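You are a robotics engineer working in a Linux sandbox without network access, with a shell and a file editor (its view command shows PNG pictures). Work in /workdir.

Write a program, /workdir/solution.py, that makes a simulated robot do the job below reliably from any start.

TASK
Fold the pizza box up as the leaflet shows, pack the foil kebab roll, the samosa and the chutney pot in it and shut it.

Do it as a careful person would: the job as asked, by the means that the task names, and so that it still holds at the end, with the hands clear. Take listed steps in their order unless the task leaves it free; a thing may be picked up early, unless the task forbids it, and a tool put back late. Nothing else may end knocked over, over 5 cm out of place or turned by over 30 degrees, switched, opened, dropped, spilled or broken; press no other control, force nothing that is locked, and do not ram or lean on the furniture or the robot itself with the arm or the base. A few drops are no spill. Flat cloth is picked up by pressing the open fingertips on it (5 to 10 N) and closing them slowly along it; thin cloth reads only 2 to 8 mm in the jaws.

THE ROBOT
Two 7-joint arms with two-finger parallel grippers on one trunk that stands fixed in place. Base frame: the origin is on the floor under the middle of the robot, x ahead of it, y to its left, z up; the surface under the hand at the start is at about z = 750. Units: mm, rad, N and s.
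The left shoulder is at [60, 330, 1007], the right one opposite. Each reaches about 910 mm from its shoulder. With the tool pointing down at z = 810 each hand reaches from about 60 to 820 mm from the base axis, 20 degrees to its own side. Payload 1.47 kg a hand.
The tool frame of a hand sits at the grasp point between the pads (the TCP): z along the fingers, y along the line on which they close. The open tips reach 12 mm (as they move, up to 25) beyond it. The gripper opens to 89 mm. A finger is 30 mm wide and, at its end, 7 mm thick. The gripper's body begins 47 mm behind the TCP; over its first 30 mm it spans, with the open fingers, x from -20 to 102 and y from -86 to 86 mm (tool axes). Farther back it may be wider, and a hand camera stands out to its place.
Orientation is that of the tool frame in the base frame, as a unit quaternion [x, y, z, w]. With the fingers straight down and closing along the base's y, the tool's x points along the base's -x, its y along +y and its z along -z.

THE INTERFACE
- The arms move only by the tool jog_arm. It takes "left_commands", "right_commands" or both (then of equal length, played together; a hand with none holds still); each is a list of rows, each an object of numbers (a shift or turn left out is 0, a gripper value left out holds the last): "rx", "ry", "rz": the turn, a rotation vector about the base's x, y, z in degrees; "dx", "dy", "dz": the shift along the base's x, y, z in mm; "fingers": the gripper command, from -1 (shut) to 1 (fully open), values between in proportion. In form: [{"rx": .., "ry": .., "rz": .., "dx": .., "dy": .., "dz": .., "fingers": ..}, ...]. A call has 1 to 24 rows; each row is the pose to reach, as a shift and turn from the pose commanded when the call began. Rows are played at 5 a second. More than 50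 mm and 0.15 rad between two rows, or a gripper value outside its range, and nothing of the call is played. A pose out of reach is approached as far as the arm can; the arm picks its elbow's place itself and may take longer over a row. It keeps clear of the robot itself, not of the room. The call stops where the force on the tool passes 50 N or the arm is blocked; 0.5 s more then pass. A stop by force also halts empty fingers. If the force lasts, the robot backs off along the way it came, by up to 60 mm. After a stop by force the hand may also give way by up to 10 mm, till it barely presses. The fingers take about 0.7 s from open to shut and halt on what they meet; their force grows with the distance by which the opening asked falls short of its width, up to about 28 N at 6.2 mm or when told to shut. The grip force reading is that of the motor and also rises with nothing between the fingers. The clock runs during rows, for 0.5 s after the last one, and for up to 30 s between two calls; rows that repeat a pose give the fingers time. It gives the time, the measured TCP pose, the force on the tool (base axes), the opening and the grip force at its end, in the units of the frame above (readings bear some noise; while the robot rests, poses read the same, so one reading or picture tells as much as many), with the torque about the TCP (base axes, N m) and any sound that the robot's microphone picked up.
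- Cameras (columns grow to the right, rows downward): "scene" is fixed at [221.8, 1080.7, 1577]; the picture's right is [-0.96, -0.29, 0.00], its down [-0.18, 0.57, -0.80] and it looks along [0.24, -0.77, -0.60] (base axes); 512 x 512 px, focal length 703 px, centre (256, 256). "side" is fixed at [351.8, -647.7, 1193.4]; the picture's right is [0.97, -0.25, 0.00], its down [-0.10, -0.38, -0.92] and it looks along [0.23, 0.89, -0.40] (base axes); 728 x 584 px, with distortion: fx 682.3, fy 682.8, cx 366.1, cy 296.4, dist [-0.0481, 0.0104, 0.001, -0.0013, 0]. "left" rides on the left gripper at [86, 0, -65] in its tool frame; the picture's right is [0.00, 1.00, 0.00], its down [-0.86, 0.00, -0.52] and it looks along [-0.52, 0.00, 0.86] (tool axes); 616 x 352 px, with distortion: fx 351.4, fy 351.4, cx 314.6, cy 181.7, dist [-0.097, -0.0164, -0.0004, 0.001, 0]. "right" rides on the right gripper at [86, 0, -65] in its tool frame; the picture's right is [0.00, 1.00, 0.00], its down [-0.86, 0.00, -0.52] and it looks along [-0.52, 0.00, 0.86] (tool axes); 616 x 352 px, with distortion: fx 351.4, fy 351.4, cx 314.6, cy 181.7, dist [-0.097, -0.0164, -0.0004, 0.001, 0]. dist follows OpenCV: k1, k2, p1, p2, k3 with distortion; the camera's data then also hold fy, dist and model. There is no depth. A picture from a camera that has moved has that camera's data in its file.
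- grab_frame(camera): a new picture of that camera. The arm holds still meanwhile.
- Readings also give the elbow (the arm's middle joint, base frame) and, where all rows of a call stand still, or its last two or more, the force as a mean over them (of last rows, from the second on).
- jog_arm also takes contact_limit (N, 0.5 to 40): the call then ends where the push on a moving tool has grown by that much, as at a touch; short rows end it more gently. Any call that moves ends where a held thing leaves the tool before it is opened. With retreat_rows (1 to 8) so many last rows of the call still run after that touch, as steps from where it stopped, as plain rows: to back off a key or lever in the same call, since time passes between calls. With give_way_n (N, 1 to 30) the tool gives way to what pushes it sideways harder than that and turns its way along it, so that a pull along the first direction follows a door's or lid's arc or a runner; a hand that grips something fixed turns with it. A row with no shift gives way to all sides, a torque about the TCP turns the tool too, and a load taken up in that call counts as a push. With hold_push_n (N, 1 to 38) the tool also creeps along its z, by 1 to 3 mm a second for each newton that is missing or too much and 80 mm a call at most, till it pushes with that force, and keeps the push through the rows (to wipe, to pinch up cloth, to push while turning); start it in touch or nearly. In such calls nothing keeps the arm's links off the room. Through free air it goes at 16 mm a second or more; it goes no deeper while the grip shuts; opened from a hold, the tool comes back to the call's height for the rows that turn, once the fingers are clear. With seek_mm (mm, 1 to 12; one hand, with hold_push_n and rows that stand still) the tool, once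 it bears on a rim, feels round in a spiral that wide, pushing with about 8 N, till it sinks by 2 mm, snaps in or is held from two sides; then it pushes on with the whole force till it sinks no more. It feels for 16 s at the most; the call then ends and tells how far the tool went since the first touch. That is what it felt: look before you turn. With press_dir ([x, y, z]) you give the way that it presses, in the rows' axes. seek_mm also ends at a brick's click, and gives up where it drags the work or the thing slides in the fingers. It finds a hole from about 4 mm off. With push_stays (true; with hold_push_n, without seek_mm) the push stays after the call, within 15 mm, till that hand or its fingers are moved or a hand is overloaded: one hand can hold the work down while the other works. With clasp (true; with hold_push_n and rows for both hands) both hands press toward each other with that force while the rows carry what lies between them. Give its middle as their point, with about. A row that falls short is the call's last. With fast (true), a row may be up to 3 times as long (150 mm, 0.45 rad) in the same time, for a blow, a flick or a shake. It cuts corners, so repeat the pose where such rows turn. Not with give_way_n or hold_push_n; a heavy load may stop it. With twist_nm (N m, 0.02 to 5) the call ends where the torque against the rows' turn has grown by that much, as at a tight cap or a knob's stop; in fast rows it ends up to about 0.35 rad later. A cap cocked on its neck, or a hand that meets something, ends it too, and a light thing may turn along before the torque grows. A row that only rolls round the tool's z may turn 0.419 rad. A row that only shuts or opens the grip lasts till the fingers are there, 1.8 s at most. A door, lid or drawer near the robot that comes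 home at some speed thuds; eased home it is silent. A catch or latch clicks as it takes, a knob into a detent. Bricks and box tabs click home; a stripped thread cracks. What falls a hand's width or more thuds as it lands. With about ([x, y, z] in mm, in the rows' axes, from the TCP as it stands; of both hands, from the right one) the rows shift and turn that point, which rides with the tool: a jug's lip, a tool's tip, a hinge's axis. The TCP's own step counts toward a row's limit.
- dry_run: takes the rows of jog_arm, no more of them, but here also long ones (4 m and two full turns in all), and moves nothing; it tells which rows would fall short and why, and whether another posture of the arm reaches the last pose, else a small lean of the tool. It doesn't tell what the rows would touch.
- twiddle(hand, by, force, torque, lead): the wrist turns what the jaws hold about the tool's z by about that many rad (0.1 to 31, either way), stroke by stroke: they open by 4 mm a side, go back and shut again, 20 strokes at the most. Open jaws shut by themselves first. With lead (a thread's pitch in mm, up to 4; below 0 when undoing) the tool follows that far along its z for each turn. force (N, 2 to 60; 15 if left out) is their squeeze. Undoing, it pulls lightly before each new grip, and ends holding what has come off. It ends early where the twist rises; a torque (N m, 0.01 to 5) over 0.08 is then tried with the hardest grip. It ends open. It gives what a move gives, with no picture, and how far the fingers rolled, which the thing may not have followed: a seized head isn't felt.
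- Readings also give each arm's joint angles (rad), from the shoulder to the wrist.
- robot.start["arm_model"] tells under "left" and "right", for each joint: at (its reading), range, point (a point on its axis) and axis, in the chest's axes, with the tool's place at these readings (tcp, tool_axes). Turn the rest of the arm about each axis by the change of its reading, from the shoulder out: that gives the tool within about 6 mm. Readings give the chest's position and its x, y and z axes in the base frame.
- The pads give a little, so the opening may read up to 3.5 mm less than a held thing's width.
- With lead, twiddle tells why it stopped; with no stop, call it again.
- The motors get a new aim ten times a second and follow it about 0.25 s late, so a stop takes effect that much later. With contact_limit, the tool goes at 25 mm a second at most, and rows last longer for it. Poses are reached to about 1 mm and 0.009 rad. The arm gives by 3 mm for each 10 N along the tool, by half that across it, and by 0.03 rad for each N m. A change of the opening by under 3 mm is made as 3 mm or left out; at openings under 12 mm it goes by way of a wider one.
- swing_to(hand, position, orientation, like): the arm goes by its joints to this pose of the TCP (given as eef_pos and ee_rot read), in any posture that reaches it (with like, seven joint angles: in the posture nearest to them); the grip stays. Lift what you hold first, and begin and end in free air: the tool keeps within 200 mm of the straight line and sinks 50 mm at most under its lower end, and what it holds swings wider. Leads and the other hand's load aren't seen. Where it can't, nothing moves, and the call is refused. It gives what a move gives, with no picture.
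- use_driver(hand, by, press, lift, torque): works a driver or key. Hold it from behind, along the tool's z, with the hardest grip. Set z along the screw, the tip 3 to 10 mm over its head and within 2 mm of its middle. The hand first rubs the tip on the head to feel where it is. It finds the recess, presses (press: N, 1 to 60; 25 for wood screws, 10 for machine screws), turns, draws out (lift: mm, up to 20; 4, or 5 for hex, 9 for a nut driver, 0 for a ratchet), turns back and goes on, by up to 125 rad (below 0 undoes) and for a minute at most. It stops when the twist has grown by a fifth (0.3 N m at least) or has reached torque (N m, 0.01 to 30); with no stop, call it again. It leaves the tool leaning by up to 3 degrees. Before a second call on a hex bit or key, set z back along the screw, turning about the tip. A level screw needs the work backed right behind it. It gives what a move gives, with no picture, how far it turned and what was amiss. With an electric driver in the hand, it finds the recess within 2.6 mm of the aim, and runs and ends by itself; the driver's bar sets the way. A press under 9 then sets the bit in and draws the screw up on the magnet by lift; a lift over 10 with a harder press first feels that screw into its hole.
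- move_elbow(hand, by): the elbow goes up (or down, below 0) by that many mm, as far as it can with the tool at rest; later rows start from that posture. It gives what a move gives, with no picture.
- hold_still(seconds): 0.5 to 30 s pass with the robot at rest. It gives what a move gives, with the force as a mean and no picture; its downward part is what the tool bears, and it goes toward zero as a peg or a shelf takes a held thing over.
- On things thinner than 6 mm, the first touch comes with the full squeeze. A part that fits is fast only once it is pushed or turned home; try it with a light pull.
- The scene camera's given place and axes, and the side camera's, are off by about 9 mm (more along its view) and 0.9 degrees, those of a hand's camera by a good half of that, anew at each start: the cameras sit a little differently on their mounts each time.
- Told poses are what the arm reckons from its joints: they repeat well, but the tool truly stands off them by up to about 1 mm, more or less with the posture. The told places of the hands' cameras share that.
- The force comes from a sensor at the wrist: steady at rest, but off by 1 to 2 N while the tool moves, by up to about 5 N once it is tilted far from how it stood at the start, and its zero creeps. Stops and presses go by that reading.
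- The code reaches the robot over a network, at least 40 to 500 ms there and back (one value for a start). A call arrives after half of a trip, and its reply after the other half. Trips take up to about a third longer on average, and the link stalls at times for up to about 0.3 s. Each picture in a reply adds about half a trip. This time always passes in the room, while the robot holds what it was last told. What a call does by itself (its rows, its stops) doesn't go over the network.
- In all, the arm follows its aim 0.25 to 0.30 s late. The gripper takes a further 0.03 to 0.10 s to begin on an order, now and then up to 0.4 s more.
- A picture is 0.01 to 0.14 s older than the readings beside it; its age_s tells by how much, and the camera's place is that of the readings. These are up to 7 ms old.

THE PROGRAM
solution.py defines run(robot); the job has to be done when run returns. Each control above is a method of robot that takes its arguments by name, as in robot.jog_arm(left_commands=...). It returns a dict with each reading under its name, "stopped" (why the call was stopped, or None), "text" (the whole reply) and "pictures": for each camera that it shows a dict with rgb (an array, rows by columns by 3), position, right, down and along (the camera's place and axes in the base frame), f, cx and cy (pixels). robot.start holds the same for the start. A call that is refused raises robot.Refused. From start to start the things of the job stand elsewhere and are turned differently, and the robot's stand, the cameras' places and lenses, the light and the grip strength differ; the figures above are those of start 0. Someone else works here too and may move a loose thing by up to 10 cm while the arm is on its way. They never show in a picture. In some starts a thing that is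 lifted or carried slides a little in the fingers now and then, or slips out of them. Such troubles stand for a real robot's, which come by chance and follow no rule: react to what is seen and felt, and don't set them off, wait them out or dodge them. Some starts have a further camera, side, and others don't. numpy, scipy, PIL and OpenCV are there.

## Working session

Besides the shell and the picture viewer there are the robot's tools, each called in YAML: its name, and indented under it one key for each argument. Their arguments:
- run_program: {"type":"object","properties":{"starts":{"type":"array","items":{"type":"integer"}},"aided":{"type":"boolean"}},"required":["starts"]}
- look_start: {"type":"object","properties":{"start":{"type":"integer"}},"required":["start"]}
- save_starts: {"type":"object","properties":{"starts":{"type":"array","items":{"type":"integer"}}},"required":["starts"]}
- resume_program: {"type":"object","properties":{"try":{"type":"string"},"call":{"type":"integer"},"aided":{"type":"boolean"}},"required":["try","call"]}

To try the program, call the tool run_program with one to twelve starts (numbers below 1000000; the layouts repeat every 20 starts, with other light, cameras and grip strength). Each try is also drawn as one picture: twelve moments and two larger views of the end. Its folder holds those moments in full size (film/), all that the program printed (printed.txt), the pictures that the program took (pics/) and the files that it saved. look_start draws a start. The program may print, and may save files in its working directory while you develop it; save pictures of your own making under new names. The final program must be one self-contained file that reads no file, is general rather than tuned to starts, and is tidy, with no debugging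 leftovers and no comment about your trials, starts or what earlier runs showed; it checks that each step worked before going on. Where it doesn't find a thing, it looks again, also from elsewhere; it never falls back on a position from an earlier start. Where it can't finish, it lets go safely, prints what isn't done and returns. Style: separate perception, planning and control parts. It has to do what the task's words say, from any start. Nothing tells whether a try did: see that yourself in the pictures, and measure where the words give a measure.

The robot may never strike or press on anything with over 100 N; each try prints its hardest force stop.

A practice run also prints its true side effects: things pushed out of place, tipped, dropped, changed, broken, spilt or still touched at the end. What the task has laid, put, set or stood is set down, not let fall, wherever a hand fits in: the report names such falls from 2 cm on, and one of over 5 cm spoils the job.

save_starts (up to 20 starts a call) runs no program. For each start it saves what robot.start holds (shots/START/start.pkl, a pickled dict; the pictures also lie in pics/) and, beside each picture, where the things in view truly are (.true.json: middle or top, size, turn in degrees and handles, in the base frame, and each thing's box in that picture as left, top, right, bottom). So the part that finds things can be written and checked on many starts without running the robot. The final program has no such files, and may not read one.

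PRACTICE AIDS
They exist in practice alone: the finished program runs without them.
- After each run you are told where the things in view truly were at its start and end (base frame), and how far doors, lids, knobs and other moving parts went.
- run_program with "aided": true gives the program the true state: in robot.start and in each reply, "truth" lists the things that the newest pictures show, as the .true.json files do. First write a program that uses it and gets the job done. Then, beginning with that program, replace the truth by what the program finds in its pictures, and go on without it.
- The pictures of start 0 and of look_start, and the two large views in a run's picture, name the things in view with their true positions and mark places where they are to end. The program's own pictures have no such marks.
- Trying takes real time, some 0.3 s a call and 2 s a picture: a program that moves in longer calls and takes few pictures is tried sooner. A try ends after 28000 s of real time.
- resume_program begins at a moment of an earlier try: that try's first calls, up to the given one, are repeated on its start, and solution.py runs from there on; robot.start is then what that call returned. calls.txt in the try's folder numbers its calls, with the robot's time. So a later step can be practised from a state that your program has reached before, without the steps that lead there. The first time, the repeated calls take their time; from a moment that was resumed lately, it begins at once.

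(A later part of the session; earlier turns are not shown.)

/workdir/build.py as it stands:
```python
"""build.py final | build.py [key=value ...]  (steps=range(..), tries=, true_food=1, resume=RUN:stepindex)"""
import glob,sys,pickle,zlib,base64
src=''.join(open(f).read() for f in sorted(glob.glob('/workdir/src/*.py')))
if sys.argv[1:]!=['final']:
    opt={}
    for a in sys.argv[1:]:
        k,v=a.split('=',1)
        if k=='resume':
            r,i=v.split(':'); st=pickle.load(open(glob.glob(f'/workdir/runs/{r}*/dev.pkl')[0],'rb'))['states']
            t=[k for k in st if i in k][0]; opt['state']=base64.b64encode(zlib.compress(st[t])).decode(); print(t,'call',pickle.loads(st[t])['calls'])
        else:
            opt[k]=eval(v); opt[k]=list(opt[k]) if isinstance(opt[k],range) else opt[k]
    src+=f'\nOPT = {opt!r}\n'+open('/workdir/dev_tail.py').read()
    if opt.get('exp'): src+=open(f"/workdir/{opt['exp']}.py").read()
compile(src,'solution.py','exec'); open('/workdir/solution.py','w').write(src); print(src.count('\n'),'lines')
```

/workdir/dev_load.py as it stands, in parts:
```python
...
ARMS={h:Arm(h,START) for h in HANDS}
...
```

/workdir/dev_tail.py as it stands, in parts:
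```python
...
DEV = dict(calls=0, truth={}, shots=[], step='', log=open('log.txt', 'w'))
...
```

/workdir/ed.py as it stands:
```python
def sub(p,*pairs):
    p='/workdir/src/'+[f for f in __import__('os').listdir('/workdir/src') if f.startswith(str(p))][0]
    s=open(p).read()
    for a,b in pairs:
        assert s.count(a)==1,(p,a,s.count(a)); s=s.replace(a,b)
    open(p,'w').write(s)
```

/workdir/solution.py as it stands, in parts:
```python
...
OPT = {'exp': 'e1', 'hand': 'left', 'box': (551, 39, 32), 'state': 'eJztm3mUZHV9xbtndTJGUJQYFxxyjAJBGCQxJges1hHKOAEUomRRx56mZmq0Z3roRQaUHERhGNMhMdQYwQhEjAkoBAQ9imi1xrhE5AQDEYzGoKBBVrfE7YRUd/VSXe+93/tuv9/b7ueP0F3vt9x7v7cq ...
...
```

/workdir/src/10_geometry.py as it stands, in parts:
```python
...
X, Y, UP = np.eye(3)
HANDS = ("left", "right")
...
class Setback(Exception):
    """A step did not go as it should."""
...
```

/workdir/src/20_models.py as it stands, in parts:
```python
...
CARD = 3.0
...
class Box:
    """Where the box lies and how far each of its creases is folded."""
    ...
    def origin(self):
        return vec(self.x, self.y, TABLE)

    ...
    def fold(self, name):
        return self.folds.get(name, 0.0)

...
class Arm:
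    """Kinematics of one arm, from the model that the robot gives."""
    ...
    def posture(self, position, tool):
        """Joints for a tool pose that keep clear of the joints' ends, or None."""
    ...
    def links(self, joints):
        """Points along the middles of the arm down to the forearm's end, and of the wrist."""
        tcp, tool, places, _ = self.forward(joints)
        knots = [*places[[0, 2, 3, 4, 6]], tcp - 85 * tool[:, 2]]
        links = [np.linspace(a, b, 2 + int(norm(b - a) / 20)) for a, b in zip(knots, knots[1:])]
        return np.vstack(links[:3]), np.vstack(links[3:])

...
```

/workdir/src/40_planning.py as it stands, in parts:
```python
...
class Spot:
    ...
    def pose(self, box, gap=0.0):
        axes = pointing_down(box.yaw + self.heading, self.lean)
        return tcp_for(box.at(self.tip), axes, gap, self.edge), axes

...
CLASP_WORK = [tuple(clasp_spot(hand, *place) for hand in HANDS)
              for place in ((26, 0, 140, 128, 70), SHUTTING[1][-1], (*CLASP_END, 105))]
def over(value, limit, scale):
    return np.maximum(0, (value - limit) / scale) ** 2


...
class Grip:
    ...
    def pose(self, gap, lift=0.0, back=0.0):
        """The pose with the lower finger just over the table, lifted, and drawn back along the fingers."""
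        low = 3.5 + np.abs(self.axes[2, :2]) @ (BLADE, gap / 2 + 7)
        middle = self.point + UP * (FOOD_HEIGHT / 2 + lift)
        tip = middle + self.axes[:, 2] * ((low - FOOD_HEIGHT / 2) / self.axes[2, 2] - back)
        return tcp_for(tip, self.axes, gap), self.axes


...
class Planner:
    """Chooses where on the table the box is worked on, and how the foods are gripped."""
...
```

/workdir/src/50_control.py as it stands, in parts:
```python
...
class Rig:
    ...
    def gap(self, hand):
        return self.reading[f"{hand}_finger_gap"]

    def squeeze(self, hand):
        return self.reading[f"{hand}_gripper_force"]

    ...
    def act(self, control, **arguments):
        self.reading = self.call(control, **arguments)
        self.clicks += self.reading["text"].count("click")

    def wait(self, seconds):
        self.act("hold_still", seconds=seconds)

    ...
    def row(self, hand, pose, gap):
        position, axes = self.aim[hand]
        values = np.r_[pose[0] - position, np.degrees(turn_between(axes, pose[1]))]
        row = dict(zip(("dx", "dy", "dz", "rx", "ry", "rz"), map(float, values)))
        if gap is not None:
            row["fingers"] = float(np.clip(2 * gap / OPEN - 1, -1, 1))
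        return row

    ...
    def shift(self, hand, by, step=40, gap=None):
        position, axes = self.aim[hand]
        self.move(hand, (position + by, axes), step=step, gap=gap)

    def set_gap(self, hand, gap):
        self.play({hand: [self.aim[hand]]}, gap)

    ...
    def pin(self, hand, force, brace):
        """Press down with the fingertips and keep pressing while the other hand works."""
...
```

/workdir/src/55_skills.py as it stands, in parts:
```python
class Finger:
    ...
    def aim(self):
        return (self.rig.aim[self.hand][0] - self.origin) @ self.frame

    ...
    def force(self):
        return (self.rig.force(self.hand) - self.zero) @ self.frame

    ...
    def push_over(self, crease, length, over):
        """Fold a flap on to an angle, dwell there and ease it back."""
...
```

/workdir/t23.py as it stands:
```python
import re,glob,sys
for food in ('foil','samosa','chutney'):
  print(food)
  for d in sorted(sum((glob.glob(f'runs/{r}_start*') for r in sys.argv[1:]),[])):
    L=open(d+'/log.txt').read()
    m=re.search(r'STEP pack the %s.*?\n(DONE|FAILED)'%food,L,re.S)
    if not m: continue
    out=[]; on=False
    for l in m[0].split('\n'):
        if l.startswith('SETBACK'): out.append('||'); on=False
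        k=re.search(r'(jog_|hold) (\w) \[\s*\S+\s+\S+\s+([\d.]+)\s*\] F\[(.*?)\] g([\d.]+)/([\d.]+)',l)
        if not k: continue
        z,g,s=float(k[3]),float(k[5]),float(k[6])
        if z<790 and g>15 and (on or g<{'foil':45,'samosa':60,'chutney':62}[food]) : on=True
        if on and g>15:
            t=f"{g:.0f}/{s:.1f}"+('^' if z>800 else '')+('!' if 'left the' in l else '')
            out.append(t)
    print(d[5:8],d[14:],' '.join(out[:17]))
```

```bash
cd /workdir && python3 t23.py 071 | cut -c1-190; sed -n '/STEP pack the foil/,/STEP pack the samosa/p' runs/071_start51/log.txt | grep -v "FIT\|swin" | sed -E 's/ jog_//; s/  +/ /g; s/\[\[[^]]*\][^]]*\]//; s/; the commanded.*//' | cut -c1-170 | head -60
```

```text
foil
071 40 40/0.4 37/1.5 34/1.9 31/2.7 31/3.0 31/3.0^ 31/3.2^ 31/3.1^ 31/2.5^ 31/3.2 31/3.4 31/3.6 31/2.6 31/3.1 31/3.0 31/4.3 48/0.1
071 41 39/0.0 36/0.2! 36/0.4 34/3.4! 33/1.5 32/4.8! 31/3.3 31/2.9 31/2.8^ 31/2.8^ 31/2.7^ 31/2.9^ 31/2.3 31/2.3 31/2.9 31/3.0 31/2.7
071 42 39/0.5 37/1.4 33/1.1! 33/1.6 31/3.5 31/2.3 31/2.8^ 30/0.1^! 27/0.1^ 24/0.0^ || 39/0.1 36/0.5 29/13.5 33/0.9! 31/1.4 28/4.4
071 45 40/1.5 36/2.4 34/4.0 33/1.0^! 31/3.3^ 31/3.7^ 31/3.1^ 31/3.9^ 31/3.5^ 31/3.3^ 31/3.1^ 31/3.8^ 48/0.2^ 48/0.0^ 48/0.0^ 48/0.0^
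071 49 39/0.0 36/2.0 34/3.5 33/1.9! 30/4.3 30/4.6 30/3.6^ 30/4.6^ 30/3.8^ 30/4.7^ 30/4.4^ 30/4.5 30/4.5 30/4.4 48/0.1 48/0.0^ 48/0.0^
071 51 39/0.1 36/1.5 33/2.4! 32/1.7 30/1.1! 30/1.2! 30/0.7 28/0.4! 28/0.8 24/2.3! 24/2.0 || 38/0.1 52/0.1 52/0.1^ 58/0.1^ 58/0.0^
071 53 39/0.5 37/1.3 34/2.3! 33/1.6 31/3.1 31/3.9 31/3.5^ 31/4.4^ 31/4.3^ 31/3.9^ 31/3.6^ 31/4.5 31/4.2 31/3.7 31/3.9 31/3.5 31/4.1
071 55 39/0.1 37/0.6 34/1.7! 34/1.8 30/3.3 30/3.1 30/2.8^ 30/2.5^ 30/3.7^ 30/3.3^ 30/3.7 30/2.9 30/3.3 30/2.8 30/3.2 30/3.3 30/3.5
071 56 40/1.1 36/1.3 32/1.8 31/4.1 31/3.3 31/3.4^ 31/3.8^ 31/4.1^ 31/4.1^ 31/3.6 31/3.1 31/2.7 31/3.6 31/3.4 31/4.0 31/3.8 48/0.1
071 57 40/0.5 36/1.0 33/2.0! 33/1.5 31/3.4 31/4.1 31/3.4^ 31/3.4^ 31/3.5^ 31/3.1^ 31/3.2 31/3.2 31/3.6 31/3.4 31/3.7 31/3.8 31/3.1
071 58 39/0.1 37/0.8 34/3.1 33/1.1! 32/2.5 30/5.6 30/5.5 30/6.2^ 30/5.9^ 30/6.2^ 30/5.9^ 30/6.0 30/5.8 30/5.6 30/5.9 48/0.2 48/0.1^
071 59 40/0.1 36/0.1! 37/2.0 33/2.0! 33/1.5 31/3.0 31/2.9 31/3.1^ 31/2.5^ 31/3.1^ 31/2.7^ 31/2.7 31/3.2 31/3.2 31/3.3 31/3.1 31/2.9
samosa
071 40 56/0.0 52/0.1 49/0.3 47/2.6 47/2.7 47/2.6^ 46/0.1^! 43/0.0^ 40/0.1^ || 55/0.1 52/0.0 49/0.3 47/1.9 46/5.7 46/5.8 46/6.4^
071 41 56/0.0 53/0.0 49/0.2 48/0.0 46/8.6 46/9.1 46/9.3^ 46/8.8^ 46/8.9^ 46/8.7 46/8.9 46/8.9 46/8.7 46/9.0 46/9.6 46/8.6 46/8.5
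071 42 55/0.1 52/0.0 49/0.1 47/3.0 47/3.6 46/0.0^! 43/0.0^ 40/0.0^ || 55/0.0 52/0.0 49/0.4 48/2.8 48/2.7 48/2.7^ 48/2.6^ 48/2.0^
071 45 55/0.1 52/0.0 49/0.6 47/3.1 47/2.1 47/2.8^ 47/2.4^ 47/2.2^ 47/2.1^ 47/2.2 47/2.7 47/2.2 47/2.1 47/2.1 47/2.2 47/3.2 61/0.0
071 49 55/0.1 52/0.1 49/0.1 55/0.7 46/9.6 46/9.6 46/9.0^ 46/10.1^ 46/9.5^ 46/9.3 46/9.5 46/9.3 46/9.2 46/9.3 46/9.6 46/9.0 46/9.6
071 51 55/0.1 52/0.0 49/0.5 47/3.8 47/3.4 47/4.0^ 47/4.0^ 47/4.3^ 47/3.3 47/4.0 47/3.6 47/3.8 47/3.5 47/3.2 47/3.4 47/4.2 61/0.0
071 53 55/0.0 52/0.1 49/0.0 48/3.0 48/3.3 47/2.0^ 48/2.2^ 48/2.9^ 48/2.6 48/2.2 48/2.0 48/1.8 48/2.2 48/2.9 48/2.5 48/2.8 61/0.1
071 55 55/0.0 52/0.0 49/0.0 48/0.4! 47/3.5 47/3.2 47/3.6^ 47/3.8^ 47/3.7^ 47/4.0 47/3.7 47/3.8 47/4.0 47/3.7 47/3.4 47/3.8 47/3.8
071 56 55/0.1 52/0.0 49/0.1 47/4.8 47/4.4 47/4.4^ 47/4.2^ 47/4.3^ 47/4.4^ 47/4.3 47/4.5 47/4.5 47/4.4 47/5.1 47/4.5 47/4.7 61/0.1
071 57 55/0.0 52/0.2 49/0.1 48/2.7 48/2.3 48/2.5^ 48/2.9^ 48/2.6^ 48/2.6 48/2.5 48/1.9 48/2.5 48/2.8 48/2.7 47/2.4 48/3.3 61/0.0
071 58 55/0.2 52/0.1 49/0.0 48/2.5 48/1.9 48/1.8^ 48/2.5^ 48/2.1^ 48/2.1 48/2.2 48/2.1 48/1.9 47/2.1 47/2.2 47/2.5 47/2.9 61/0.0
071 59 55/0.2 52/0.0 50/0.2 46/6.4 47/3.1! 47/3.0 47/2.7^ 47/3.4^ 47/3.0^ 47/2.8 47/2.2 47/3.5 47/3.0 47/3.1 47/3.4 47/3.0 47/3.8
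chutney
071 40 58/0.1 55/0.0 52/0.1 51/2.5! 51/16.9! 51/2.1! 51/22.8 51/2.4! 51/17.3 51/16.8 51/17.1^ 51/17.0^ 51/17.7^ 51/17.0 51/17.1 51/16.6 51/17.7
071 41 58/0.0 55/0.0 52/0.1 50/1.6 50/19.0 50/19.2 50/18.6^ 50/18.9^ 50/19.1^ 50/18.9 50/18.9 50/18.6 50/19.2 50/18.7 50/18.8 50/18.9 50/19.5
071 42 59/0.0 55/0.0 52/0.1 59/0.4 51/17.3 51/16.9 51/17.0^ 51/16.5^ 51/16.9^ 51/17.1 51/16.8 51/16.6 51/17.1 51/17.4 51/16.7 51/17.5 51/16.8
071 45 58/0.1 55/0.1 52/0.0 51/0.1 50/16.6 50/16.4 50/16.6^ 50/16.8^ 50/16.9^ 50/16.4 50/16.7 50/16.7 50/16.7 50/16.2 50/16.9 50/16.7 50/17.4
071 49 58/0.0 55/0.0 52/0.3 50/26.7 50/2.2! 50/17.1 50/17.0 50/17.7^ 50/16.7^ 50/17.3^ 50/17.6 50/16.6 50/17.7 50/17.4 63/0.1 63/0.0^ 63/0.0^
071 51 59/0.0 55/0.1 52/0.0 59/0.0 50/17.6 50/17.0 50/17.2^ 50/17.2^ 50/17.4^ 50/17.1 50/17.2 50/17.0 50/17.2 50/17.2 50/17.0 50/17.4 50/17.1
071 53 58/0.1 55/0.1 52/0.1 50/1.7 50/17.2 50/17.0 50/17.0^ 50/17.2^ 50/17.0^ 50/16.6 50/17.0 50/16.5 50/17.2 50/17.4 50/17.4 50/17.5 50/17.2
071 55 58/0.0 55/0.0 52/0.1 50/1.9 50/16.9 50/17.1 50/16.9^ 50/17.4^ 50/17.9^ 50/16.9 50/17.1 50/17.3 50/17.1 50/17.6 50/17.3 50/17.8 50/17.5
071 56 58/0.0 55/0.0 52/0.0 50/1.8 50/17.3 50/16.6 50/17.7^ 50/17.1^ 50/16.7^ 50/17.1^ 50/16.9 50/17.0 50/16.7 50/17.3 50/16.8 50/16.7 50/16.7
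071 57 58/0.1 55/0.0 52/0.1 50/26.7 51/7.3! 51/16.5 51/16.2 51/16.4^ 51/17.0^ 51/16.6^ 51/16.3 51/16.4 51/16.1 51/17.1 63/0.0 63/0.1^ 63/0.1^
071 58 59/0.0 56/0.1 52/0.0 50/2.4 50/18.4 50/18.9 50/18.7^ 50/19.2^ 50/19.3^ 50/18.8^ 50/19.2 50/19.3 50/19.3 50/19.1 50/19.1 50/19.1 50/18.4
071 59 58/0.1 55/0.0 52/0.1 50/2.2 50/19.2 50/19.2 50/19.4^ 50/19.2^ 50/19.3^ 50/18.5 50/19.3 50/19.0 50/18.0 50/19.1 50/19.1 50/18.6 50/19.3
STEP pack the foil kebab roll call 470 cpu 25
 # 471 960.6 r [445.4 51.1 938.7] F[ 0.4 -0.4 -0.1] g0.0/19.9 
 # 475 967.1 l [371. 27.6 943.9] F[0.5 0.5 0. ] g35.9/0.0 
 # 476 968.7 l [369.7 24.1 884.1] F[0.5 0.2 0.5] g35.9/0.0 
 # 477 973.4 l [369.5 24.9 793.4] F[0.6 0.1 0.2] g35.9/0.0 
 # 478 974.9 l [369.7 24.9 793.6] F[1.1 0.3 0. ] g2.9/24.6 
 # 479 978.0 l [309.7 -17.7 793.6] F[0.4 0.3 0. ] g2.9/24.6 
 # 480 979.3 l [309.6 -17.7 793.7] F[0.6 0.3 0. ] g30.0/0.0 
 # 481 981.0 l [309.3 -17.1 944.1] F[ 0.9 0.5 -0.1] g30.0/0.0 
 # 482 982.3 l [309.2 -17.4 944.2] F[0.4 0.1 0. ] g0.0/23.1 
FOOD 66 foil kebab roll s=0.76 [636.5 43. ] 90 ([636.0, 44.0, 764.0], 90.0, 0)
 # 486 988.2 l [623.2 48.7 838.3] F[1.3 0.1 0.6] g58.3/0.1 
FOOD 67 foil kebab roll s=0.73 [634.5 45.5] 90 ([636.0, 44.0, 764.0], 90.0, 0)
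 # 488 991.0 l [621.6 54.1 836.7] F[0.8 0.3 0. ] g58.0/0.1 
 # 489 993.9 l [631.2 49.2 787.2] F[0.6 0.4 0.1] g58.0/0.1 
 # 490 995.5 l [631.7 48.6 783.1] F[1. 0.4 0.2] g39.1/0.1 
 # 491 996.8 l [632.1 48.4 783.8] F[0.7 0.5 1.4] g35.9/1.5 
 # 492 998.0 l [631.8 48.4 783.9] F[-0.1 0.2 1.2] g32.9/2.4  stopped in row 1 (left hand): the held thing left the tool
 # 493 999.0 l [631.5 47.6 783.4] F[1. 1.1 1.1] g32.5/1.7 
 # 494 1000.7 l [630.5 47.1 783.5] F[0.2 0.2 0.9] g30.0/1.1  stopped in row 1 (left hand): the held thing left the tool
 # 495 1001.5 l [630.3 47.2 783.3] F[ 0.4 0.4 -0.1] g30.0/1.2  stopped in row 1 (left hand): the held thing left the tool
 # 496 1002.6 l [631.4 47.6 783.4] F[ 0.5 0.1 -0.1] g30.0/0.7 
 # 497 1004.5 l [630.8 47.4 783.4] F[0.9 0.4 0.1] g27.6/0.4  stopped in row 1 (left hand): the held thing left the tool
 # 498 1005.6 l [630.7 47.4 783.4] F[0.6 0.1 0.2] g27.6/0.8 
 # 499 1007.3 l [630.7 47.5 783.5] F[0.4 0.9 0.8] g23.9/2.3  stopped in row 1 (left hand): the held thing left the tool
 # 500 1008.4 l [630.7 47.5 783.5] F[1. 0.3 0.1] g23.9/2.0 
SETBACK the foil kebab roll is not in the fingers line [2038, 1858, 1874, 1576, 1567] ['logged', 'pack', 'transfer', 'pick', 'tighten']
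 # 501 1009.7 l [630.6 47.5 783.4] F[0.7 0.4 0.1] g38.0/0.1 
 # 502 1011.0 l [630.7 47.5 783.5] F[0.8 0.4 0.1] g52.1/0.1 
 # 503 1012.7 l [630.6 47.5 938.9] F[ 0.7 0.8 -0.7] g52.1/0.1 
 # 505 1017.3 l [ 329.4 330.1 1079.8] F[0.6 0.3 0.2] g0.0/23.0 r [ 330.2 -270.2 1080. ] F[ 0.5 -0.1 -0.1] g0.0/19.6 
FOOD 73 foil kebab roll s=0.51 [639. 41.5] 90 ([636.0, 42.0, 764.0], 90.0, 0)
FOOD 73 samosa s=0.77 [634. 169.] 105 ([635.0, 178.0, 764.0], -11.0, 0)
FOOD 73 chutney pot s=0.64 [596.5 -63.5] 0 ([596.0, -63.0, 764.0], -40.0, 0)
FOOD 74 foil kebab roll s=0.61 [636. 40.] 90 ([636.0, 42.0, 764.0], 90.0, 0)
 # 521 1049.8 l [622.4 47.5 836.4] F[0.6 0.3 0.1] g58.3/0.1 
FOOD 75 foil kebab roll s=0.60 [634. 44.] 90 ([636.0, 42.0, 764.0], 90.0, 0)
 # 523 1051.7 l [620.1 51. 836.1] F[0.6 0.4 0.1] g58.3/0.0 
 # 524 1054.6 l [629.5 46.6 787. ] F[ 0.8 0.3 -0.1] g58.3/0.0 
 # 525 1055.7 l [630.9 46. 783.3] F[ 0.8 0.3 -0.2] g39.1/0.1 
 # 526 1056.8 l [630.3 46.3 783.4] F[0.6 0.5 0. ] g36.5/0.0 
 # 527 1058.4 l [630.4 46.3 783.4] F[1.1 0.3 0.2] g33.2/0.6 
 # 528 1059.5 l [630.4 46.3 783.5] F[1.2 0.2 0.3] g30.4/0.2 
 # 529 1061.1 l [630.2 46.2 783.7] F[0.4 0.4 0.3] g25.6/1.3 
 # 530 1062.7 l [630.4 46.4 783.8] F[1. 0.4 0.4] g33.2/0.4  stopped in row 1 (left hand): the held thing left the tool
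 # 531 1063.9 l [630.5 46.2 783.9] F[1. 0.4 1.5] g23.6/2.6 
SETBACK the foil kebab roll is not in the fingers line [2038, 1858, 1874, 1576, 1567] ['logged', 'pack', 'transfer', 'pick', 'tighten']
 # 532 1065.2 l [630.4 46.2 783.2] F[0.6 0.6 0. ] g37.6/0.1 
 # 533 1066.5 l [630.5 46.2 783.4] F[ 0.6 0.4 -0.1] g51.7/0.1 
 # 534 1068.3 l [629.8 46. 940. ] F[ 0.7 0.9 -0.4] g51.7/0.1 
 # 536 1072.9 l [ 330.3 330.2 1079.6] F[0.6 0.3 0.3] g0.0/22.6 r [ 330.2 -270. 1080. ] F[ 0.7 -0.3 -0.1] g0.0/20.3 
FOOD 81 foil kebab roll s=0.51 [636.5 41.5] 90 ([636.0, 42.0, 764.0], 90.0, 0)
FOOD 81 samosa s=0.78 [634. 169.] 105 ([635.0, 178.0, 764.0], -11.0, 0)
FOOD 81 chutney pot s=0.63 [596.5 -63.5] 0 ([596.0, -63.0, 764.0], -40.0, 0)
FOOD 82 foil kebab roll s=0.62 [636.5 40. ] 90 ([636.0, 42.0, 764.0], 90.0, 0)
 # 552 1105.1 l [622.8 47. 836. ] F[0.6 0.6 0.1] g58.3/0.1 
FOOD 83 foil kebab roll s=0.24 [609. 33.5] 176 ([572.0, 71.0, 764.0], 92.0, 0)
 # 554 1107.3 l [621.8 47.3 940.5] F[ 0.6 0.6 -0.3] g58.3/0.1 
 # 555 1109.0 l [622.1 47. 940.5] F[ 0.5 0.6 -0.3] g0.0/21.4 r [ 330.3 -269.9 1080.1] F[ 0.5 -0.2 0. ] g0.0/20.0 
FOOD 84 foil kebab roll s=0.67 [572. 70.] 90 ([572.0, 71.0, 764.0], 92.0, 0)
```

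```bash
cd /workdir && cat > e1.py <<'E'
def experiment(job):
    rig=job.rig; rig.aim={h:rig.pose(h) for h in HANDS}; h=OPT['hand']
    print(rig.pose(h)[1].round(2).tolist())
    def show(tag): 
        t=DEV['truth'].get('foil kebab roll'); print(tag,rig.gap(h),rig.squeeze(h),rig.force(h),rig.reading['stopped'],{k:v for k,v in t.items() if k not in('box','name')})
    for g in OPT['gaps']:
        rig.act('jog_arm',**{h+'_commands':[rig.row(h,rig.aim[h],g)]}); show(g)
        rig.wait(1); show('w')
    rig.wait(3); show('w')
    for dz in (12,30,-30,-12):
        rig.shift(h,dz*UP,step=8); show(f'z{dz}')
    for g in (48,39,35.5): 
        rig.act('jog_arm',**{h+'_commands':[rig.row(h,rig.aim[h],g)]}); show(g)
    rig.set_gap(h,55); rig.shift(h,80*UP)
E
python3 build.py "exp='e1'" "hand='left'" "gaps=[30.5]" "resume=071_start51:pack the foil"
```

```text
pack the foil kebab roll call 470
2066 lines
```

resume_program:
  try: "071_start51"
  call: 490
  aided: true

```text
start 51: the program ran to its end; ended at 1016 s after 12 calls; force stops 0; side effects: none; picture: runs/073_start51/film.png
truly, at the start (base frame, mm): pizza box middle [419.0, 198.0, 751.0], turned 11.0 degrees; foil kebab roll middle [636.0, 44.0, 764.0], turned 90.0 degrees; pizza box inside top [419.0, 200.0, 753.0], turned 11.0 degrees; samosa middle [635.0, 178.0, 764.0], turned -11.0 degrees; chutney pot middle [596.0, -63.0, 764.0], turned -40.0 degrees; pizza box inner wall middle [456.0, 19.0, 751.0], turned to -0.0 degrees (shut 90.0, open 0.0); pizza box wall top middle [450.0, 48.0, 751.0], turned to -0.0 degrees (shut 90.0, open 0.0); pizza box front wall middle [444.0, 77.0, 751.0], turned to -0.0 degrees (shut 90.0, open 0.0); peach saucer middle [495.0, -195.0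, 761.0], turned -90.0 degrees; pizza box back wall middle [395.0, 319.0, 751.0], turned to 0.0 degrees (shut 90.0, open 0.0); pizza box left front ear middle [328.0, 55.0, 751.0], turned to -0.0 degrees (shut 90.0, open 0.0); toothpick holder middle [329.0, -161.0, 764.0], turned -46.0 degrees; pizza box right front ear middle [559.0, 101.0, 751.0], turned to -0.0 degrees (shut 90.0, open 0.0); pizza box lid middle [372.0, 435.0, 751.0], turned to 0.0 degrees (shut 90.0, open 0.0); pizza box left back ear middle [279.0, 295.0, 751.0], turned to 0.0 degrees (shut 90.0, open 0.0); pizza box right back ear middle [511.0, 342.0, 751.0], turned to 0.0 degrees (shut 90.0, open 0.0)
truly, at the end (base frame, mm): pizza box middle [393.0, 22.0, 751.0], turned 24.0 degrees; foil kebab roll middle [635.0, 44.0, 764.0], turned 90.0 degrees; pizza box inside top [392.0, 23.0, 753.0], turned 24.0 degrees; samosa middle [635.0, 178.0, 764.0], turned -11.0 degrees; chutney pot middle [596.0, -63.0, 764.0], turned -40.0 degrees; box leaflet middle [789.0, 65.0, 878.0], turned -90.0 degrees; pizza box right side middle [476.0, 59.0, 778.0], turned to 89.9 degrees (shut 90.0, open 0.0); pizza box right front ear middle [488.0, -38.0, 778.0], turned to 89.6 degrees (shut 90.0, open 0.0); pizza box wall top middle [431.0, -64.0, 804.0], turned to 93.7 degrees (shut 90.0, open 0.0); pizza box inner wall middle [429.0, -60.0, 778.0], turned to 85.6 degrees (shut 90.0, open 0.0); pizza box front wall middle [432.0, -67.0, 778.0], turned to 89.5 degrees (shut 90.0, open 0.0); pizza box right back ear middle [411.0, 134.0, 778.0], turned to 86.5 degrees (shut 90.0, open 0.0); jug lid middle [532.0, -402.0, 970.0], turned 28.0 degrees; peach saucer middle [495.0, -195.0, 761.0], turned -90.0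 degrees; chicken scrap middle [680.0, -232.0, 765.0], turned -117.0 degrees; pizza box left front ear middle [374.0, -89.0, 778.0], turned to 89.6 degrees (shut 90.0, open 0.0)
truly, parts that move: pizza box inner wall turns from 90 (shut) to 0 (open) degrees: -0 at the start, -0 to 109.3 on the way, 85.6 at the end; pizza box wall top turns from 90 (shut) to 0 (open) degrees: -0 at the start, -0 to 98 on the way, 93.7 at the end; pizza box front wall turns from 90 (shut) to 0 (open) degrees: -0 at the start, -0.1 to 90.6 on the way, 89.5 at the end; pizza box back wall turns from 90 (shut) to 0 (open) degrees: 0 at the start, -0.1 to 74 on the way, 27.1 at the end; pizza box left front ear turns from 90 (shut) to 0 (open) degrees: -0 at the start, -76.3 to 153.9 on the way, 89.6 at the end; pizza box right front ear turns from 90 (shut) to 0 (open) degrees: -0 at the start, -76.3 to 151.7 on the way, 89.6 at the end; pizza box lid turns from 90 (shut) to 0 (open) degrees: 0 at the start, -0.8 to 3 on the way, -0.8 at the end; pizza box left back ear turns from 90 (shut) to 0 (open) degrees: 0 at the start, -76.3 to 159.6 on the way, 90.6 at the end
[[-0.01, -0.98, 0.19], [-1.0, -0.01, -0.09], [0.09, -0.19, -0.98]]
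30.5 30.8 3.7 [ 0.8 -0.1  2. ] None {'centre': [635.0, 44.0, 766.0], 'size': [105.0, 36.0, 28.0], 'yaw': 90.0, 'tilt': 10, 'foot_top_z': [750.0, 783.0]}
w 30.8 4.3 [1.6 0.  2.1] None {'centre': [635.0, 44.0, 766.0], 'size': [105.0, 36.0, 28.0], 'yaw': 90.0, 'tilt': 10, 'foot_top_z': [750.0, 783.0]}
w 30.8 3.4 [1.1 0.5 1.4] None {'centre': [635.0, 44.0, 766.0], 'size': [105.0, 36.0, 28.0], 'yaw': 90.0, 'tilt': 10, 'foot_top_z': [750.0, 783.0]}
z12 30.8 3.6 [ 0.7  0.5 -0.7] None {'centre': [634.0, 44.0, 778.0], 'size': [105.0, 36.0, 28.0], 'yaw': 90.0, 'tilt': 10, 'foot_top_z': [761.0, 795.0]}
z30 30.8 3.3 [ 0.8  0.5 -0.8] None {'centre': [634.0, 44.0, 808.0], 'size': [105.0, 36.0, 28.0], 'yaw': 90.0, 'tilt': 10, 'foot_top_z': [791.0, 825.0]}
z-30 30.8 3.7 [ 0.7  0.4 -0.6] None {'centre': [635.0, 44.0, 778.0], 'size': [105.0, 36.0, 28.0], 'yaw': 90.0, 'tilt': 10, 'foot_top_z': [761.0, 795.0]}
z-12 30.8 3.3 [ 0.7  0.3 -0.6] None {'centre': [635.0, 44.0, 767.0], 'size': [105.0, 36.0, 28.0], 'yaw': 90.0, 'tilt': 10, 'foot_top_z': [750.0, 784.0]}
48 47.7 0.0 [0.7 0.3 0.2] None {'centre': [636.0, 44.0, 764.0], 'size': [105.0, 36.0, 28.0], 'yaw': 90.0, 'tilt': 0, 'foot_top_z': [750.0, 778.0]}
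39 38.8 0.1 [1.  0.3 0.5] None {'centre': [635.0, 44.0, 764.0], 'size': [105.0, 36.0, 28.0], 'yaw': 90.0, 'tilt': 0, 'foot_top_z': [750.0, 778.0]}
35.5 35.9 1.0 [ 0.5  0.3 -0.3] stopped in row 1 (left hand): the held thing left the tool; the commanded pose is now the measured one {'centre': [635.0, 44.0, 764.0], 'size': [105.0, 36.0, 28.0], 'yaw': 90.0, 'tilt': 1, 'foot_top_z': [750.0, 779.0]}
```

```bash
cd /workdir && sed -n '/STEP pack the samosa/,/STEP pack the chut/p' runs/071_start41/log.txt | grep -m3 " g5[56]\." | cut -c1-90; cat > e1.py <<'E'
def experiment(job):
    rig=job.rig; rig.aim={h:rig.pose(h) for h in HANDS}; h=OPT['hand']
    for g in OPT['gaps']:
        out=[]
        for k in range(2):
            rig.set_gap(h,g); out.append((rig.gap(h),rig.squeeze(h))); rig.shift(h,8*UP,step=6); out.append((rig.gap(h),rig.squeeze(h))); rig.shift(h,-8*UP,step=6); rig.set_gap(h,55)
        print(g,out)
    rig.shift(h,80*UP)
E
grep -n "STEP pack the samosa" -A14 runs/071_start41/log.txt | grep -o "# [0-9]* [0-9.]* jog_ . \[[^]]*\] F[^g]*g[0-9./]*"
```

```text
  # 457 742.2 jog_ l [550.1 304.8 777.1] F[0.1 0.1 0.7] g55.7/0.0 [[377.0, -29.0, 751.0] 1
# 453 737.4 jog_ l [550.3 303.5 826. ] F[-0.3 -0.1  0.6] g70.8/0.0
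# 455 738.6 jog_ l [549.8 304.9 826.3] F[0.1 0.  0.4] g70.8/0.1
# 456 741.2 jog_ l [550.1 304.7 777. ] F[0.1 0.  0.6] g70.8/0.0
# 457 742.2 jog_ l [550.1 304.8 777.1] F[0.1 0.1 0.7] g55.7/0.0
# 458 743.5 jog_ l [550.1 304.8 777.1] F[0.1 0.  0.6] g52.9/0.0
# 459 744.8 jog_ l [550.1 304.8 777.1] F[ 0.2 -0.2  0.7] g48.8/0.2
# 460 746.2 jog_ l [550.2 304.1 777.5] F[0.1 0.  0.6] g48.1/0.0
# 461 747.2 jog_ l [550.3 304.1 777.6] F[0.1 0.1 0.9] g46.0/8.6
# 462 748.4 jog_ l [549.9 304.6 792.1] F[ 0.  -0.1 -0.1] g46.0/9.1
# 463 749.6 jog_ l [549.9 304.8 851.3] F[ 0.2  0.3 -0.1] g46.0/9.3
# 464 752.2 jog_ l [547.1  59.6 850.4] F[-0.1  0.1  0.1] g46.0/8.8
```

```bash
cd /workdir && python3 build.py "exp='e1'" "hand='left'" "gaps=[48,47.5,47,46.5]" "resume=071_start41:pack the samosa"
```

```text
pack the samosa call 450
2060 lines
```

resume_program:
  try: "071_start41"
  call: 457
  aided: true

```text
start 41: the program ran to its end; ended at 779 s after 36 calls; force stops 0; side effects: none; picture: runs/074_start41/film.png
truly, at the start (base frame, mm): pizza box middle [376.0, 47.0, 751.0], turned 10.0 degrees; foil kebab roll middle [610.0, -5.0, 764.0], turned -96.0 degrees; pizza box inside top [376.0, 48.0, 753.0], turned 10.0 degrees; samosa middle [550.0, 303.0, 764.0], turned 11.0 degrees; chutney pot middle [626.0, -111.0, 764.0], turned -73.0 degrees; pizza box right lid wing middle [438.0, 307.0, 751.0], turned to 0.0 degrees (shut 90.0, open 0.0); tumbler middle [580.0, 445.0, 796.0], turned -90.0 degrees; pizza box right back ear middle [470.0, 189.0, 751.0], turned to 0.0 degrees (shut 90.0, open 0.0); pizza box lid middle [332.0, 284.0, 751.0], turned to 0.0 degrees (shut 90.0, open 0.0); pizza box lid flap middle [312.0, 396.0, 751.0], turned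 to 0.0 degrees (shut 90.0, open 0.0); pizza box wall top middle [403.0, -104.0, 751.0], turned to -0.0 degrees (shut 90.0, open 0.0); pizza box back wall middle [354.0, 168.0, 751.0], turned to 0.0 degrees (shut 90.0, open 0.0); pizza box inner wall middle [409.0, -133.0, 751.0], turned to -0.0 degrees (shut 90.0, open 0.0); pizza box front wall middle [398.0, -74.0, 751.0], turned to -0.0 degrees (shut 90.0, open 0.0); toothpick holder middle [329.0, -211.0, 764.0], turned -46.0 degrees; pizza box left front ear middle [282.0, -95.0, 751.0], turned to -0.0 degrees (shut 90.0, open 0.0)
truly, at the end (base frame, mm): pizza box middle [377.0, -29.0, 751.0], turned 12.0 degrees; foil kebab roll middle [410.0, 3.0, 767.0], turned -78.0 degrees; pizza box inside top [377.0, -28.0, 753.0], turned 12.0 degrees; samosa middle [550.0, 304.0, 764.0], turned 12.0 degrees; chutney pot middle [626.0, -111.0, 764.0], turned -73.0 degrees; pizza box right lid wing middle [430.0, 208.0, 833.0], turned to 50.2 degrees (shut 90.0, open 0.0); tumbler middle [580.0, 445.0, 796.0], turned -90.0 degrees; mug middle [715.0, 425.0, 797.0], turned 110.0 degrees; pizza box lid flap middle [316.0, 259.0, 876.0], turned to 98.0 degrees (shut 90.0, open 0.0); pizza box lid middle [331.0, 192.0, 817.0], turned to -0.9 degrees (shut 90.0, open 0.0); teaspoon middle [545.0, 580.0, 757.0], turned -84.0 degrees; pizza box right back ear middle [418.0, 76.0, 778.0], turned to 87.4 degrees (shut 90.0, open 0.0); jug lid middle [532.0, -452.0, 970.0], turned 28.0 degrees; pizza box back wall middle [352.0, 88.0, 764.0], turned to 27.4 degrees (shut 90.0, open 0.0); holder cap middle [304.0, -234.0, 764.0], turned -49.0 degrees; pizza box wall top middle [396.0, -121.0, 804.0], turned to 93.6 degrees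 (shut 90.0, open 0.0)
truly, parts that move: pizza box right lid wing turns from 90 (shut) to 0 (open) degrees: 0 at the start, 0 to 95.3 on the way, 50.2 at the end; pizza box right back ear turns from 90 (shut) to 0 (open) degrees: 0 at the start, -75.7 to 155.9 on the way, 87.4 at the end; pizza box lid turns from 90 (shut) to 0 (open) degrees: 0 at the start, -0.9 to 3.8 on the way, -0.9 at the end; pizza box lid flap turns from 90 (shut) to 0 (open) degrees: 0 at the start, 0 to 169.2 on the way, 98 at the end; pizza box wall top turns from 90 (shut) to 0 (open) degrees: -0 at the start, -0 to 97.6 on the way, 93.6 at the end; pizza box back wall turns from 90 (shut) to 0 (open) degrees: 0 at the start, -0.4 to 76.5 on the way, 27.4 at the end; pizza box inner wall turns from 90 (shut) to 0 (open) degrees: -0 at the start, -0 to 109.5 on the way, 85.6 at the end; pizza box front wall turns from 90 (shut) to 0 (open) degrees: -0 at the start, -0.1 to 90.6 on the way, 89.5 at the end
48 [(48.1, 0.7), (48.1, 0.6), (48.3, 0.4), (48.3, 0.4)]
47.5 [(48.1, 1.3), (48.1, 1.4), (48.3, 0.7), (48.3, 0.2)]
47 [(48.1, 0.8), (48.1, 1.4), (47.6, 2.1), (47.6, 1.8)]
46.5 [(45.3, 15.7), (45.3, 16.0), (47.6, 1.6), (47.6, 1.7)]
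```

```bash
cd /workdir && grep -o "# [0-9]* [0-9.]* jog_ . \[[^]]*\] F[^g]*g[0-9./]*\|stopped.*" runs/074_start41/log.txt | tail -16 | cut -c1-110; sed -n '/STEP pack the samosa/,/STEP pack the chut/p' runs/071_start49/log.txt | grep -o "# [0-9]* [0-9.]* jog_ . \[[^]]*\] F[^g]*g[0-9./]*\|stopped.*" | sed -n 4,10p
```

```text
# 473 765.3 jog_ l [550.5 304.4 785.2] F[0.2 0.  0. ] g47.6/1.8
# 474 766.3 jog_ l [550.7 304.7 777.5] F[-0.5  0.   1.5] g47.6/1.8
# 475 767.3 jog_ l [550.7 304.7 777.5] F[0.1 0.  0.6] g54.5/0.1
# 476 769.1 jog_ l [550.7 304.5 777.1] F[ 0.1 -0.6  1.2] g45.3/16.4
stopped in row 1 (left hand): the held thing left the tool; the commanded pose is now the measured one
# 477 769.6 jog_ l [550.7 304.6 777.1] F[ 0.  -0.2  0.7] g45.5/16.1
stopped in row 1 (left hand): the held thing left the tool; the commanded pose is now the measured one
# 478 771.2 jog_ l [550.7 304.5 778. ] F[0.  0.1 0.1] g45.3/15.7
# 479 772.2 jog_ l [550.6 304.3 785.9] F[0.1 0.1 0.3] g45.3/16.0
# 480 773.1 jog_ l [550.8 304.5 777.3] F[ 0.1 -0.1  0.3] g45.3/15.9
# 481 774.1 jog_ l [550.8 304.5 777.6] F[0.  0.1 0.7] g55.7/0.0
# 482 775.1 jog_ l [550.8 304.4 777.7] F[ 0.  -0.1  0.8] g47.6/1.6
# 483 776.1 jog_ l [550.5 304.5 785.9] F[0.  0.  0.4] g47.6/1.7
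# 484 777.1 jog_ l [550.7 304.4 777.6] F[0.2 0.  0.2] g47.6/2.0
# 485 778.0 jog_ l [550.7 304.4 777.6] F[ 0.1 -0.1  0.7] g55.7/0.1
# 486 779.2 jog_ l [549.9 304.8 857.5] F[ 0.2 -0.1 -0.1] g55.7/0.0
# 521 887.6 jog_ l [767.6 136.8 781.2] F[-0.1 -0.1  0.5] g55.2/0.1
# 522 888.9 jog_ l [767.7 136.9 781.1] F[ 0.2 -0.4  0.4] g52.0/0.1
# 523 889.7 jog_ l [767.7 136.5 781.1] F[-0.1 -0.3  0.3] g49.2/0.1
# 524 891.0 jog_ l [767.6 136.2 780.4] F[ 0.1 -0.5  0.1] g55.2/0.7
# 525 892.4 jog_ l [767.5 136.4 781.7] F[-0.5  0.1  2.3] g46.0/9.6
# 526 893.6 jog_ l [766.7 136.3 795.6] F[ 0.  -0.4 -0.3] g46.0/9.6
# 527 894.8 jog_ l [765.3 136.4 854. ] F[ 0.3  0.  -0.5] g46.0/9.0
```

```bash
cd /workdir && cat > p.py <<'E'
from ed import sub
sub('35',('''    grip: float         # the opening at which the jaws hold it
    squeeze: float      # the least force that they should feel then
''','''    holds: tuple        # the openings at which the jaws may hold it, the gentlest first
'''),
('grip=30, squeeze=2.7,','holds=(30.5,),'),('grip=46, squeeze=2.0,','holds=(46.7, 43.5),'),('grip=49, squeeze=4.0,','holds=(49, 45.5),'),
('''        return self.width + 22
''','''        return self.width + 22

    @property
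    def grip(self):
        return self.holds[0]
'''))
sub('55',('''    STEP = 3.1      # the jaws make none under 3 mm

''','''    FIRM, EMPTY = 1.3, 0.4      # the squeezes above which a hold is firm, and under which there is none

'''),
('''        self.gap = kind.grip + 3 * self.STEP

    def tighten(self, share=1.0):
        """Close step by step until the jaws feel this share of the food's squeeze."""
        while self.rig.squeeze(self.hand) < share * self.kind.squeeze:
            if self.gap < self.kind.grip - 1.5 * self.STEP:
                self.rig.laden = False
                raise Setback(f"the {self.kind.name} is not in the fingers")
            self.gap -= self.STEP
            self.rig.set_gap(self.hand, self.gap)
''','''        self.holds = list(kind.holds)

    def tighten(self):
        """Close the jaws until the hold is firm, but no farther than the food bears."""
        while self.holds and self.rig.squeeze(self.hand) < self.FIRM:
            self.rig.set_gap(self.hand, self.holds.pop(0))
        if self.rig.squeeze(self.hand) < self.EMPTY:
            self.rig.laden = False
            raise Setback(f"the {self.kind.name} is not in the fingers")
'''),
('''gap=self.gap)
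        self.tighten()''','''gap=self.kind.grip + 10)
        rig.set_gap(hand, self.holds.pop(0))
        self.tighten()'''),
('return self.tighten(0.75)','return self.tighten()'),
('''        self.rig, self.hand = rig, origin.hand
        self.origin, self.tool = origin.pose(box)
''','''        self.rig, self.box, self.spot, self.hand = rig, box, origin, origin.hand
        self.origin, self.tool = origin.pose(box)
'''),
('''    def push_over(self, crease, length, over):
        """Fold a flap on to an angle, dwell there and ease it back."""
        hinge, radius = crease + UP * CARD / 2, length - 7
''','''    def push_over(self, crease, length, over, lean):
        """With the hand leaning back, fold a flap on to an angle, dwell there and ease it back."""
        hinge, radius = crease + UP * CARD / 2, length - 7
        self.origin, self.tool = replace(self.spot, lean=lean).pose(self.box)
'''))
sub('60',('finger.push_over(crease, length, fold.over)','finger.push_over(crease, length, fold.over, fold.lean)'))
sub('40',('''    folded to `over` in order to stay at about `rest`.
''','''    folded to `over` in order to stay at about `rest`; that hand then leans away from the pin.
'''),
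('''    rest: float

''','''    rest: float
    lean: float = 0.0

'''),
('''(self.pin, start), (self.pin, end)]''','''(self.pin, start),
                (self.pin, replace(end, lean=self.lean))]'''),
('0.27, 159, 93)','0.27, 159, 93, 10)'),
('''        (arm, wrist), (other_arm, other_wrist) = map(Arm.links, arms, postures)
        apart = min(cdist(arm, other_wrist).min(), cdist(wrist, other_arm).min(), cdist(wrist, other_wrist).min() + 30)
        return over(-apart, -128, 5) + over(-min(map(Arm.room, arms, postures)), -0.3, 0.1)
''','''        first, second = map(Arm.links, arms, postures)
        apart = min(cdist(first[a], second[b]).min() - least for (a, b), least in self.APART.items())
        return over(-apart, 0, 5) + over(-min(map(Arm.room, arms, postures)), -0.3, 0.1)
'''),
('''    def __init__(self, arms, table):
        self.arms, self.table = arms, table
''','''    # The least distances between the middles of the two arms' links: upper arm (0), forearm (1), wrist (2).
    APART = {(0, 2): 186, (2, 0): 186, (1, 2): 134, (2, 1): 134, (2, 2): 98}

    def __init__(self, arms, table):
        self.arms, self.table = arms, table
'''))
sub('20',('''        """Points along the middles of the arm down to the forearm's end, and of the wrist."""''','''        """Points along the middles of the upper arm, the forearm and the wrist."""'''),
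('return np.vstack(links[:3]), np.vstack(links[3:])','return links[0], np.vstack(links[1:3]), np.vstack(links[3:])'))
E
python3 p.py; cat t19.py; cat > t24.py <<'E'
from dev_load import *
for box in (Box(377,-29,12),Box(375,-19,12),Box(393,22,24),Box(391,-50,4),Box(414,-37,8),Box(472,21,12),Box(484,35,20)):
    out=[]
    for pair in CLASP_WORK:
        arms=[ARMS[s.hand] for s in pair]; q=[a.posture(*s.pose(box)) for a,s in zip(arms,pair)]
        f,s=map(Arm.links,arms,q); out.append([round(cdist(f[a],s[b]).min()) for a,b in Planner.APART])
    print(box.x,box.y,box.yaw,out)
E
python3 t24.py
```

```text
from dev_load import *
import re,time,sys
def planner(s):
    t=Table.__new__(Table); t.chart=Chart((150,-600),(950,800),2.5); t.edge=s['table'][0]
    t.to_clutter,t.to_things=(np.float32(ndimage.distance_transform_edt(m==0)*2.5) for m in s['table'][1:])
    return Planner({h:Arm(h,s['arm']) for h in HANDS},t)
TRAY={n:90 for n in PANELS if n.endswith(("side", "ear", "front wall", "wall top", "inner wall"))}
def one(d):
    D=pickle.load(open(d+'/dev.pkl','rb')); s=pickle.loads(list(D['states'].values())[1])
    P=planner(s); box=Box(*s['box']); t0=time.time(); f=P.side_in_place(box,HANDS)
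    other='left' if f.name=='right side' else 'right'
    def show(b,w): return f"({b.x:.0f},{b.y:.0f},{b.yaw:.0f}) {P.place_cost(b,w)[0]:.1f}+{max(P.pair_cost(b,p) for p in w):.1f}"
    out=[d[5:],f'e{P.table.edge:.0f}',show(box,f.pairs()),f.name[0]+f.pin.hand[0]]
    w=TRAY_WORK+side_fold(other,other).pairs(); g=P.place(box.folded({f.name:90}),w); out+=['T',show(g,w)]
    g=P.place(g.folded(TRAY),LID_WORK); out+=['L',show(g,LID_WORK)]
    g=P.place(g.folded({'back wall':26,'flap':100,'left wing':48,'right wing':48}),CLASP_WORK); out+=['C',show(g,CLASP_WORK),f'{time.time()-t0:.0f}s']
    return ' '.join(out)
if __name__=='__main__':
    from multiprocessing import Pool
    print('\n'.join(Pool(6).map(one,sorted(glob.glob('runs/06[34]_start*')))))
377 -29 12 [[164, 654, 219, 351, 327], [391, 554, 261, 343, 246], [442, 556, 310, 367, 285]]
375 -19 12 [[155, 649, 213, 349, 326], [384, 558, 259, 340, 246], [436, 559, 309, 365, 285]]
393 22 24 [[151, 685, 214, 360, 326], [393, 606, 268, 348, 246], [448, 614, 318, 394, 285]]
391 -50 4 [[179, 641, 211, 347, 328], [378, 547, 248, 336, 246], [420, 545, 294, 355, 285]]
414 -37 8 [[185, 660, 218, 353, 328], [384, 576, 251, 340, 246], [425, 577, 296, 365, 284]]
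472 21 12 [[185, 678, 203, 359, 328], [367, 659, 238, 334, 245], [402, 662, 282, 376, 285]]
484 35 20 [[192, 706, 224, 369, 329], [389, 681, 252, 344, 246], [429, 690, 296, 387, 284]]
```

```bash
cd /workdir && python3 - <<'E'
from ed import sub
sub('40',('{(0, 2): 186, (2, 0): 186, (1, 2): 134, (2, 1): 134, (2, 2): 98}','{(0, 2): 184, (2, 0): 184, (1, 2): 128, (2, 1): 128, (2, 2): 98}'))
E
python3 t19.py
```

```text
063_start10 e400 (530,85,1) 0.2+0.0 ll T (508,100,0) 1.7+0.0 L (508,12,4) 0.8+0.2 C (532,100,20) 1.4+0.0 4s
063_start11 e250 (418,199,12) 1.5+0.0 ll T (414,124,0) 7.4+0.6 L (406,-124,8) 9.6+0.2 C (422,4,24) 2.2+0.1 4s
063_start12 e350 (559,15,21) 5.8+0.0 lr T (458,148,0) 0.3+0.0 L (458,-60,0) 0.4+0.5 C (482,36,20) 0.7+0.0 4s
063_start2 e348 (495,-21,1) 3.7+0.0 ll T (464,140,0) 0.1+0.0 L (456,-60,0) 0.3+0.6 C (472,4,12) 0.7+0.0 4s
063_start3 e300 (466,147,5) 2.6+0.0 ll T (440,108,0) 1.4+0.0 L (464,-44,0) 2.0+0.6 C (416,-44,8) 0.2+0.0 4s
063_start4 e298 (477,22,11) 2.1+0.0 ll T (422,76,4) 0.7+0.0 L (438,-84,0) 0.9+0.6 C (414,-44,8) 0.2+0.0 3s
063_start6 e350 (528,32,14) 5.0+0.0 ll T (466,124,4) 0.9+0.0 L (474,-28,0) 0.5+0.4 C (482,36,20) 0.7+0.0 4s
063_start7 e348 (552,-65,18) 10.5+0.0 ll T (456,116,0) 0.1+0.0 L (480,-12,0) 0.5+0.4 C (472,4,12) 0.7+0.0 4s
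063_start8 e348 (491,-9,-5) 2.2+0.0 ll T (456,140,0) 0.3+0.0 L (456,-60,0) 0.3+0.6 C (472,4,12) 0.7+0.0 4s
063_start9 e400 (553,39,32) 3.8+0.0 lr T (508,100,0) 0.6+0.0 L (516,4,4) 0.9+0.2 C (532,100,20) 1.4+0.0 4s
064_start21 e250 (375,47,10) 2.4+0.0 ll T (398,76,4) 4.7+0.2 L (454,-52,20) 8.2+0.9 C (398,-52,8) 0.7+0.1 5s
064_start22 e348 (496,-21,2) 4.9+0.0 ll T (456,140,0) 0.1+0.0 L (456,-60,0) 0.3+0.6 C (472,4,12) 0.7+0.0 4s
064_start25 e398 (581,152,32) 6.2+0.0 ll T (506,100,0) 1.6+0.0 L (506,12,4) 0.7+0.2 C (530,92,20) 1.4+0.0 4s
064_start29 e398 (553,40,32) 3.1+0.0 lr T (506,100,0) 0.5+0.0 L (514,-28,8) 1.5+0.0 C (530,92,20) 1.3+0.0 4s
064_start31 e250 (420,199,11) 1.6+0.0 ll T (430,148,16) 7.4+0.7 L (462,28,0) 8.7+0.8 C (422,4,24) 2.2+0.1 4s
064_start33 e350 (528,46,20) 2.3+0.0 ll T (458,148,0) 0.2+0.0 L (458,-60,0) 0.4+0.5 C (482,36,20) 0.7+0.0 4s
064_start34 e298 (437,-134,19) 3.1+0.0 lr T (406,52,0) 0.1+0.0 L (422,-116,12) 1.0+0.1 C (414,-44,8) 0.2+0.0 4s
064_start35 e348 (506,89,8) 1.0+0.0 ll T (464,132,4) 0.8+0.0 L (480,-20,0) 0.4+0.3 C (472,4,12) 0.7+0.0 3s
064_start36 e300 (477,-37,24) 4.6+0.0 lr T (432,92,4) 0.5+0.0 L (432,-92,0) 0.9+0.6 C (416,-44,8) 0.2+0.0 3s
064_start37 e298 (481,61,13) 5.7+0.0 ll T (422,76,4) 0.7+0.0 L (438,-84,0) 0.9+0.6 C (414,-44,8) 0.2+0.0 2s
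064_start38 e398 (582,-85,23) 7.1+0.0 ll T (506,100,0) 0.4+0.0 L (514,4,4) 1.1+0.2 C (522,76,12) 1.3+0.0 3s
064_start39 e300 (464,42,25) 2.5+0.0 lr T (424,84,0) 1.2+0.0 L (464,-52,4) 2.1+0.8 C (416,-44,8) 0.2+0.0 2s
```

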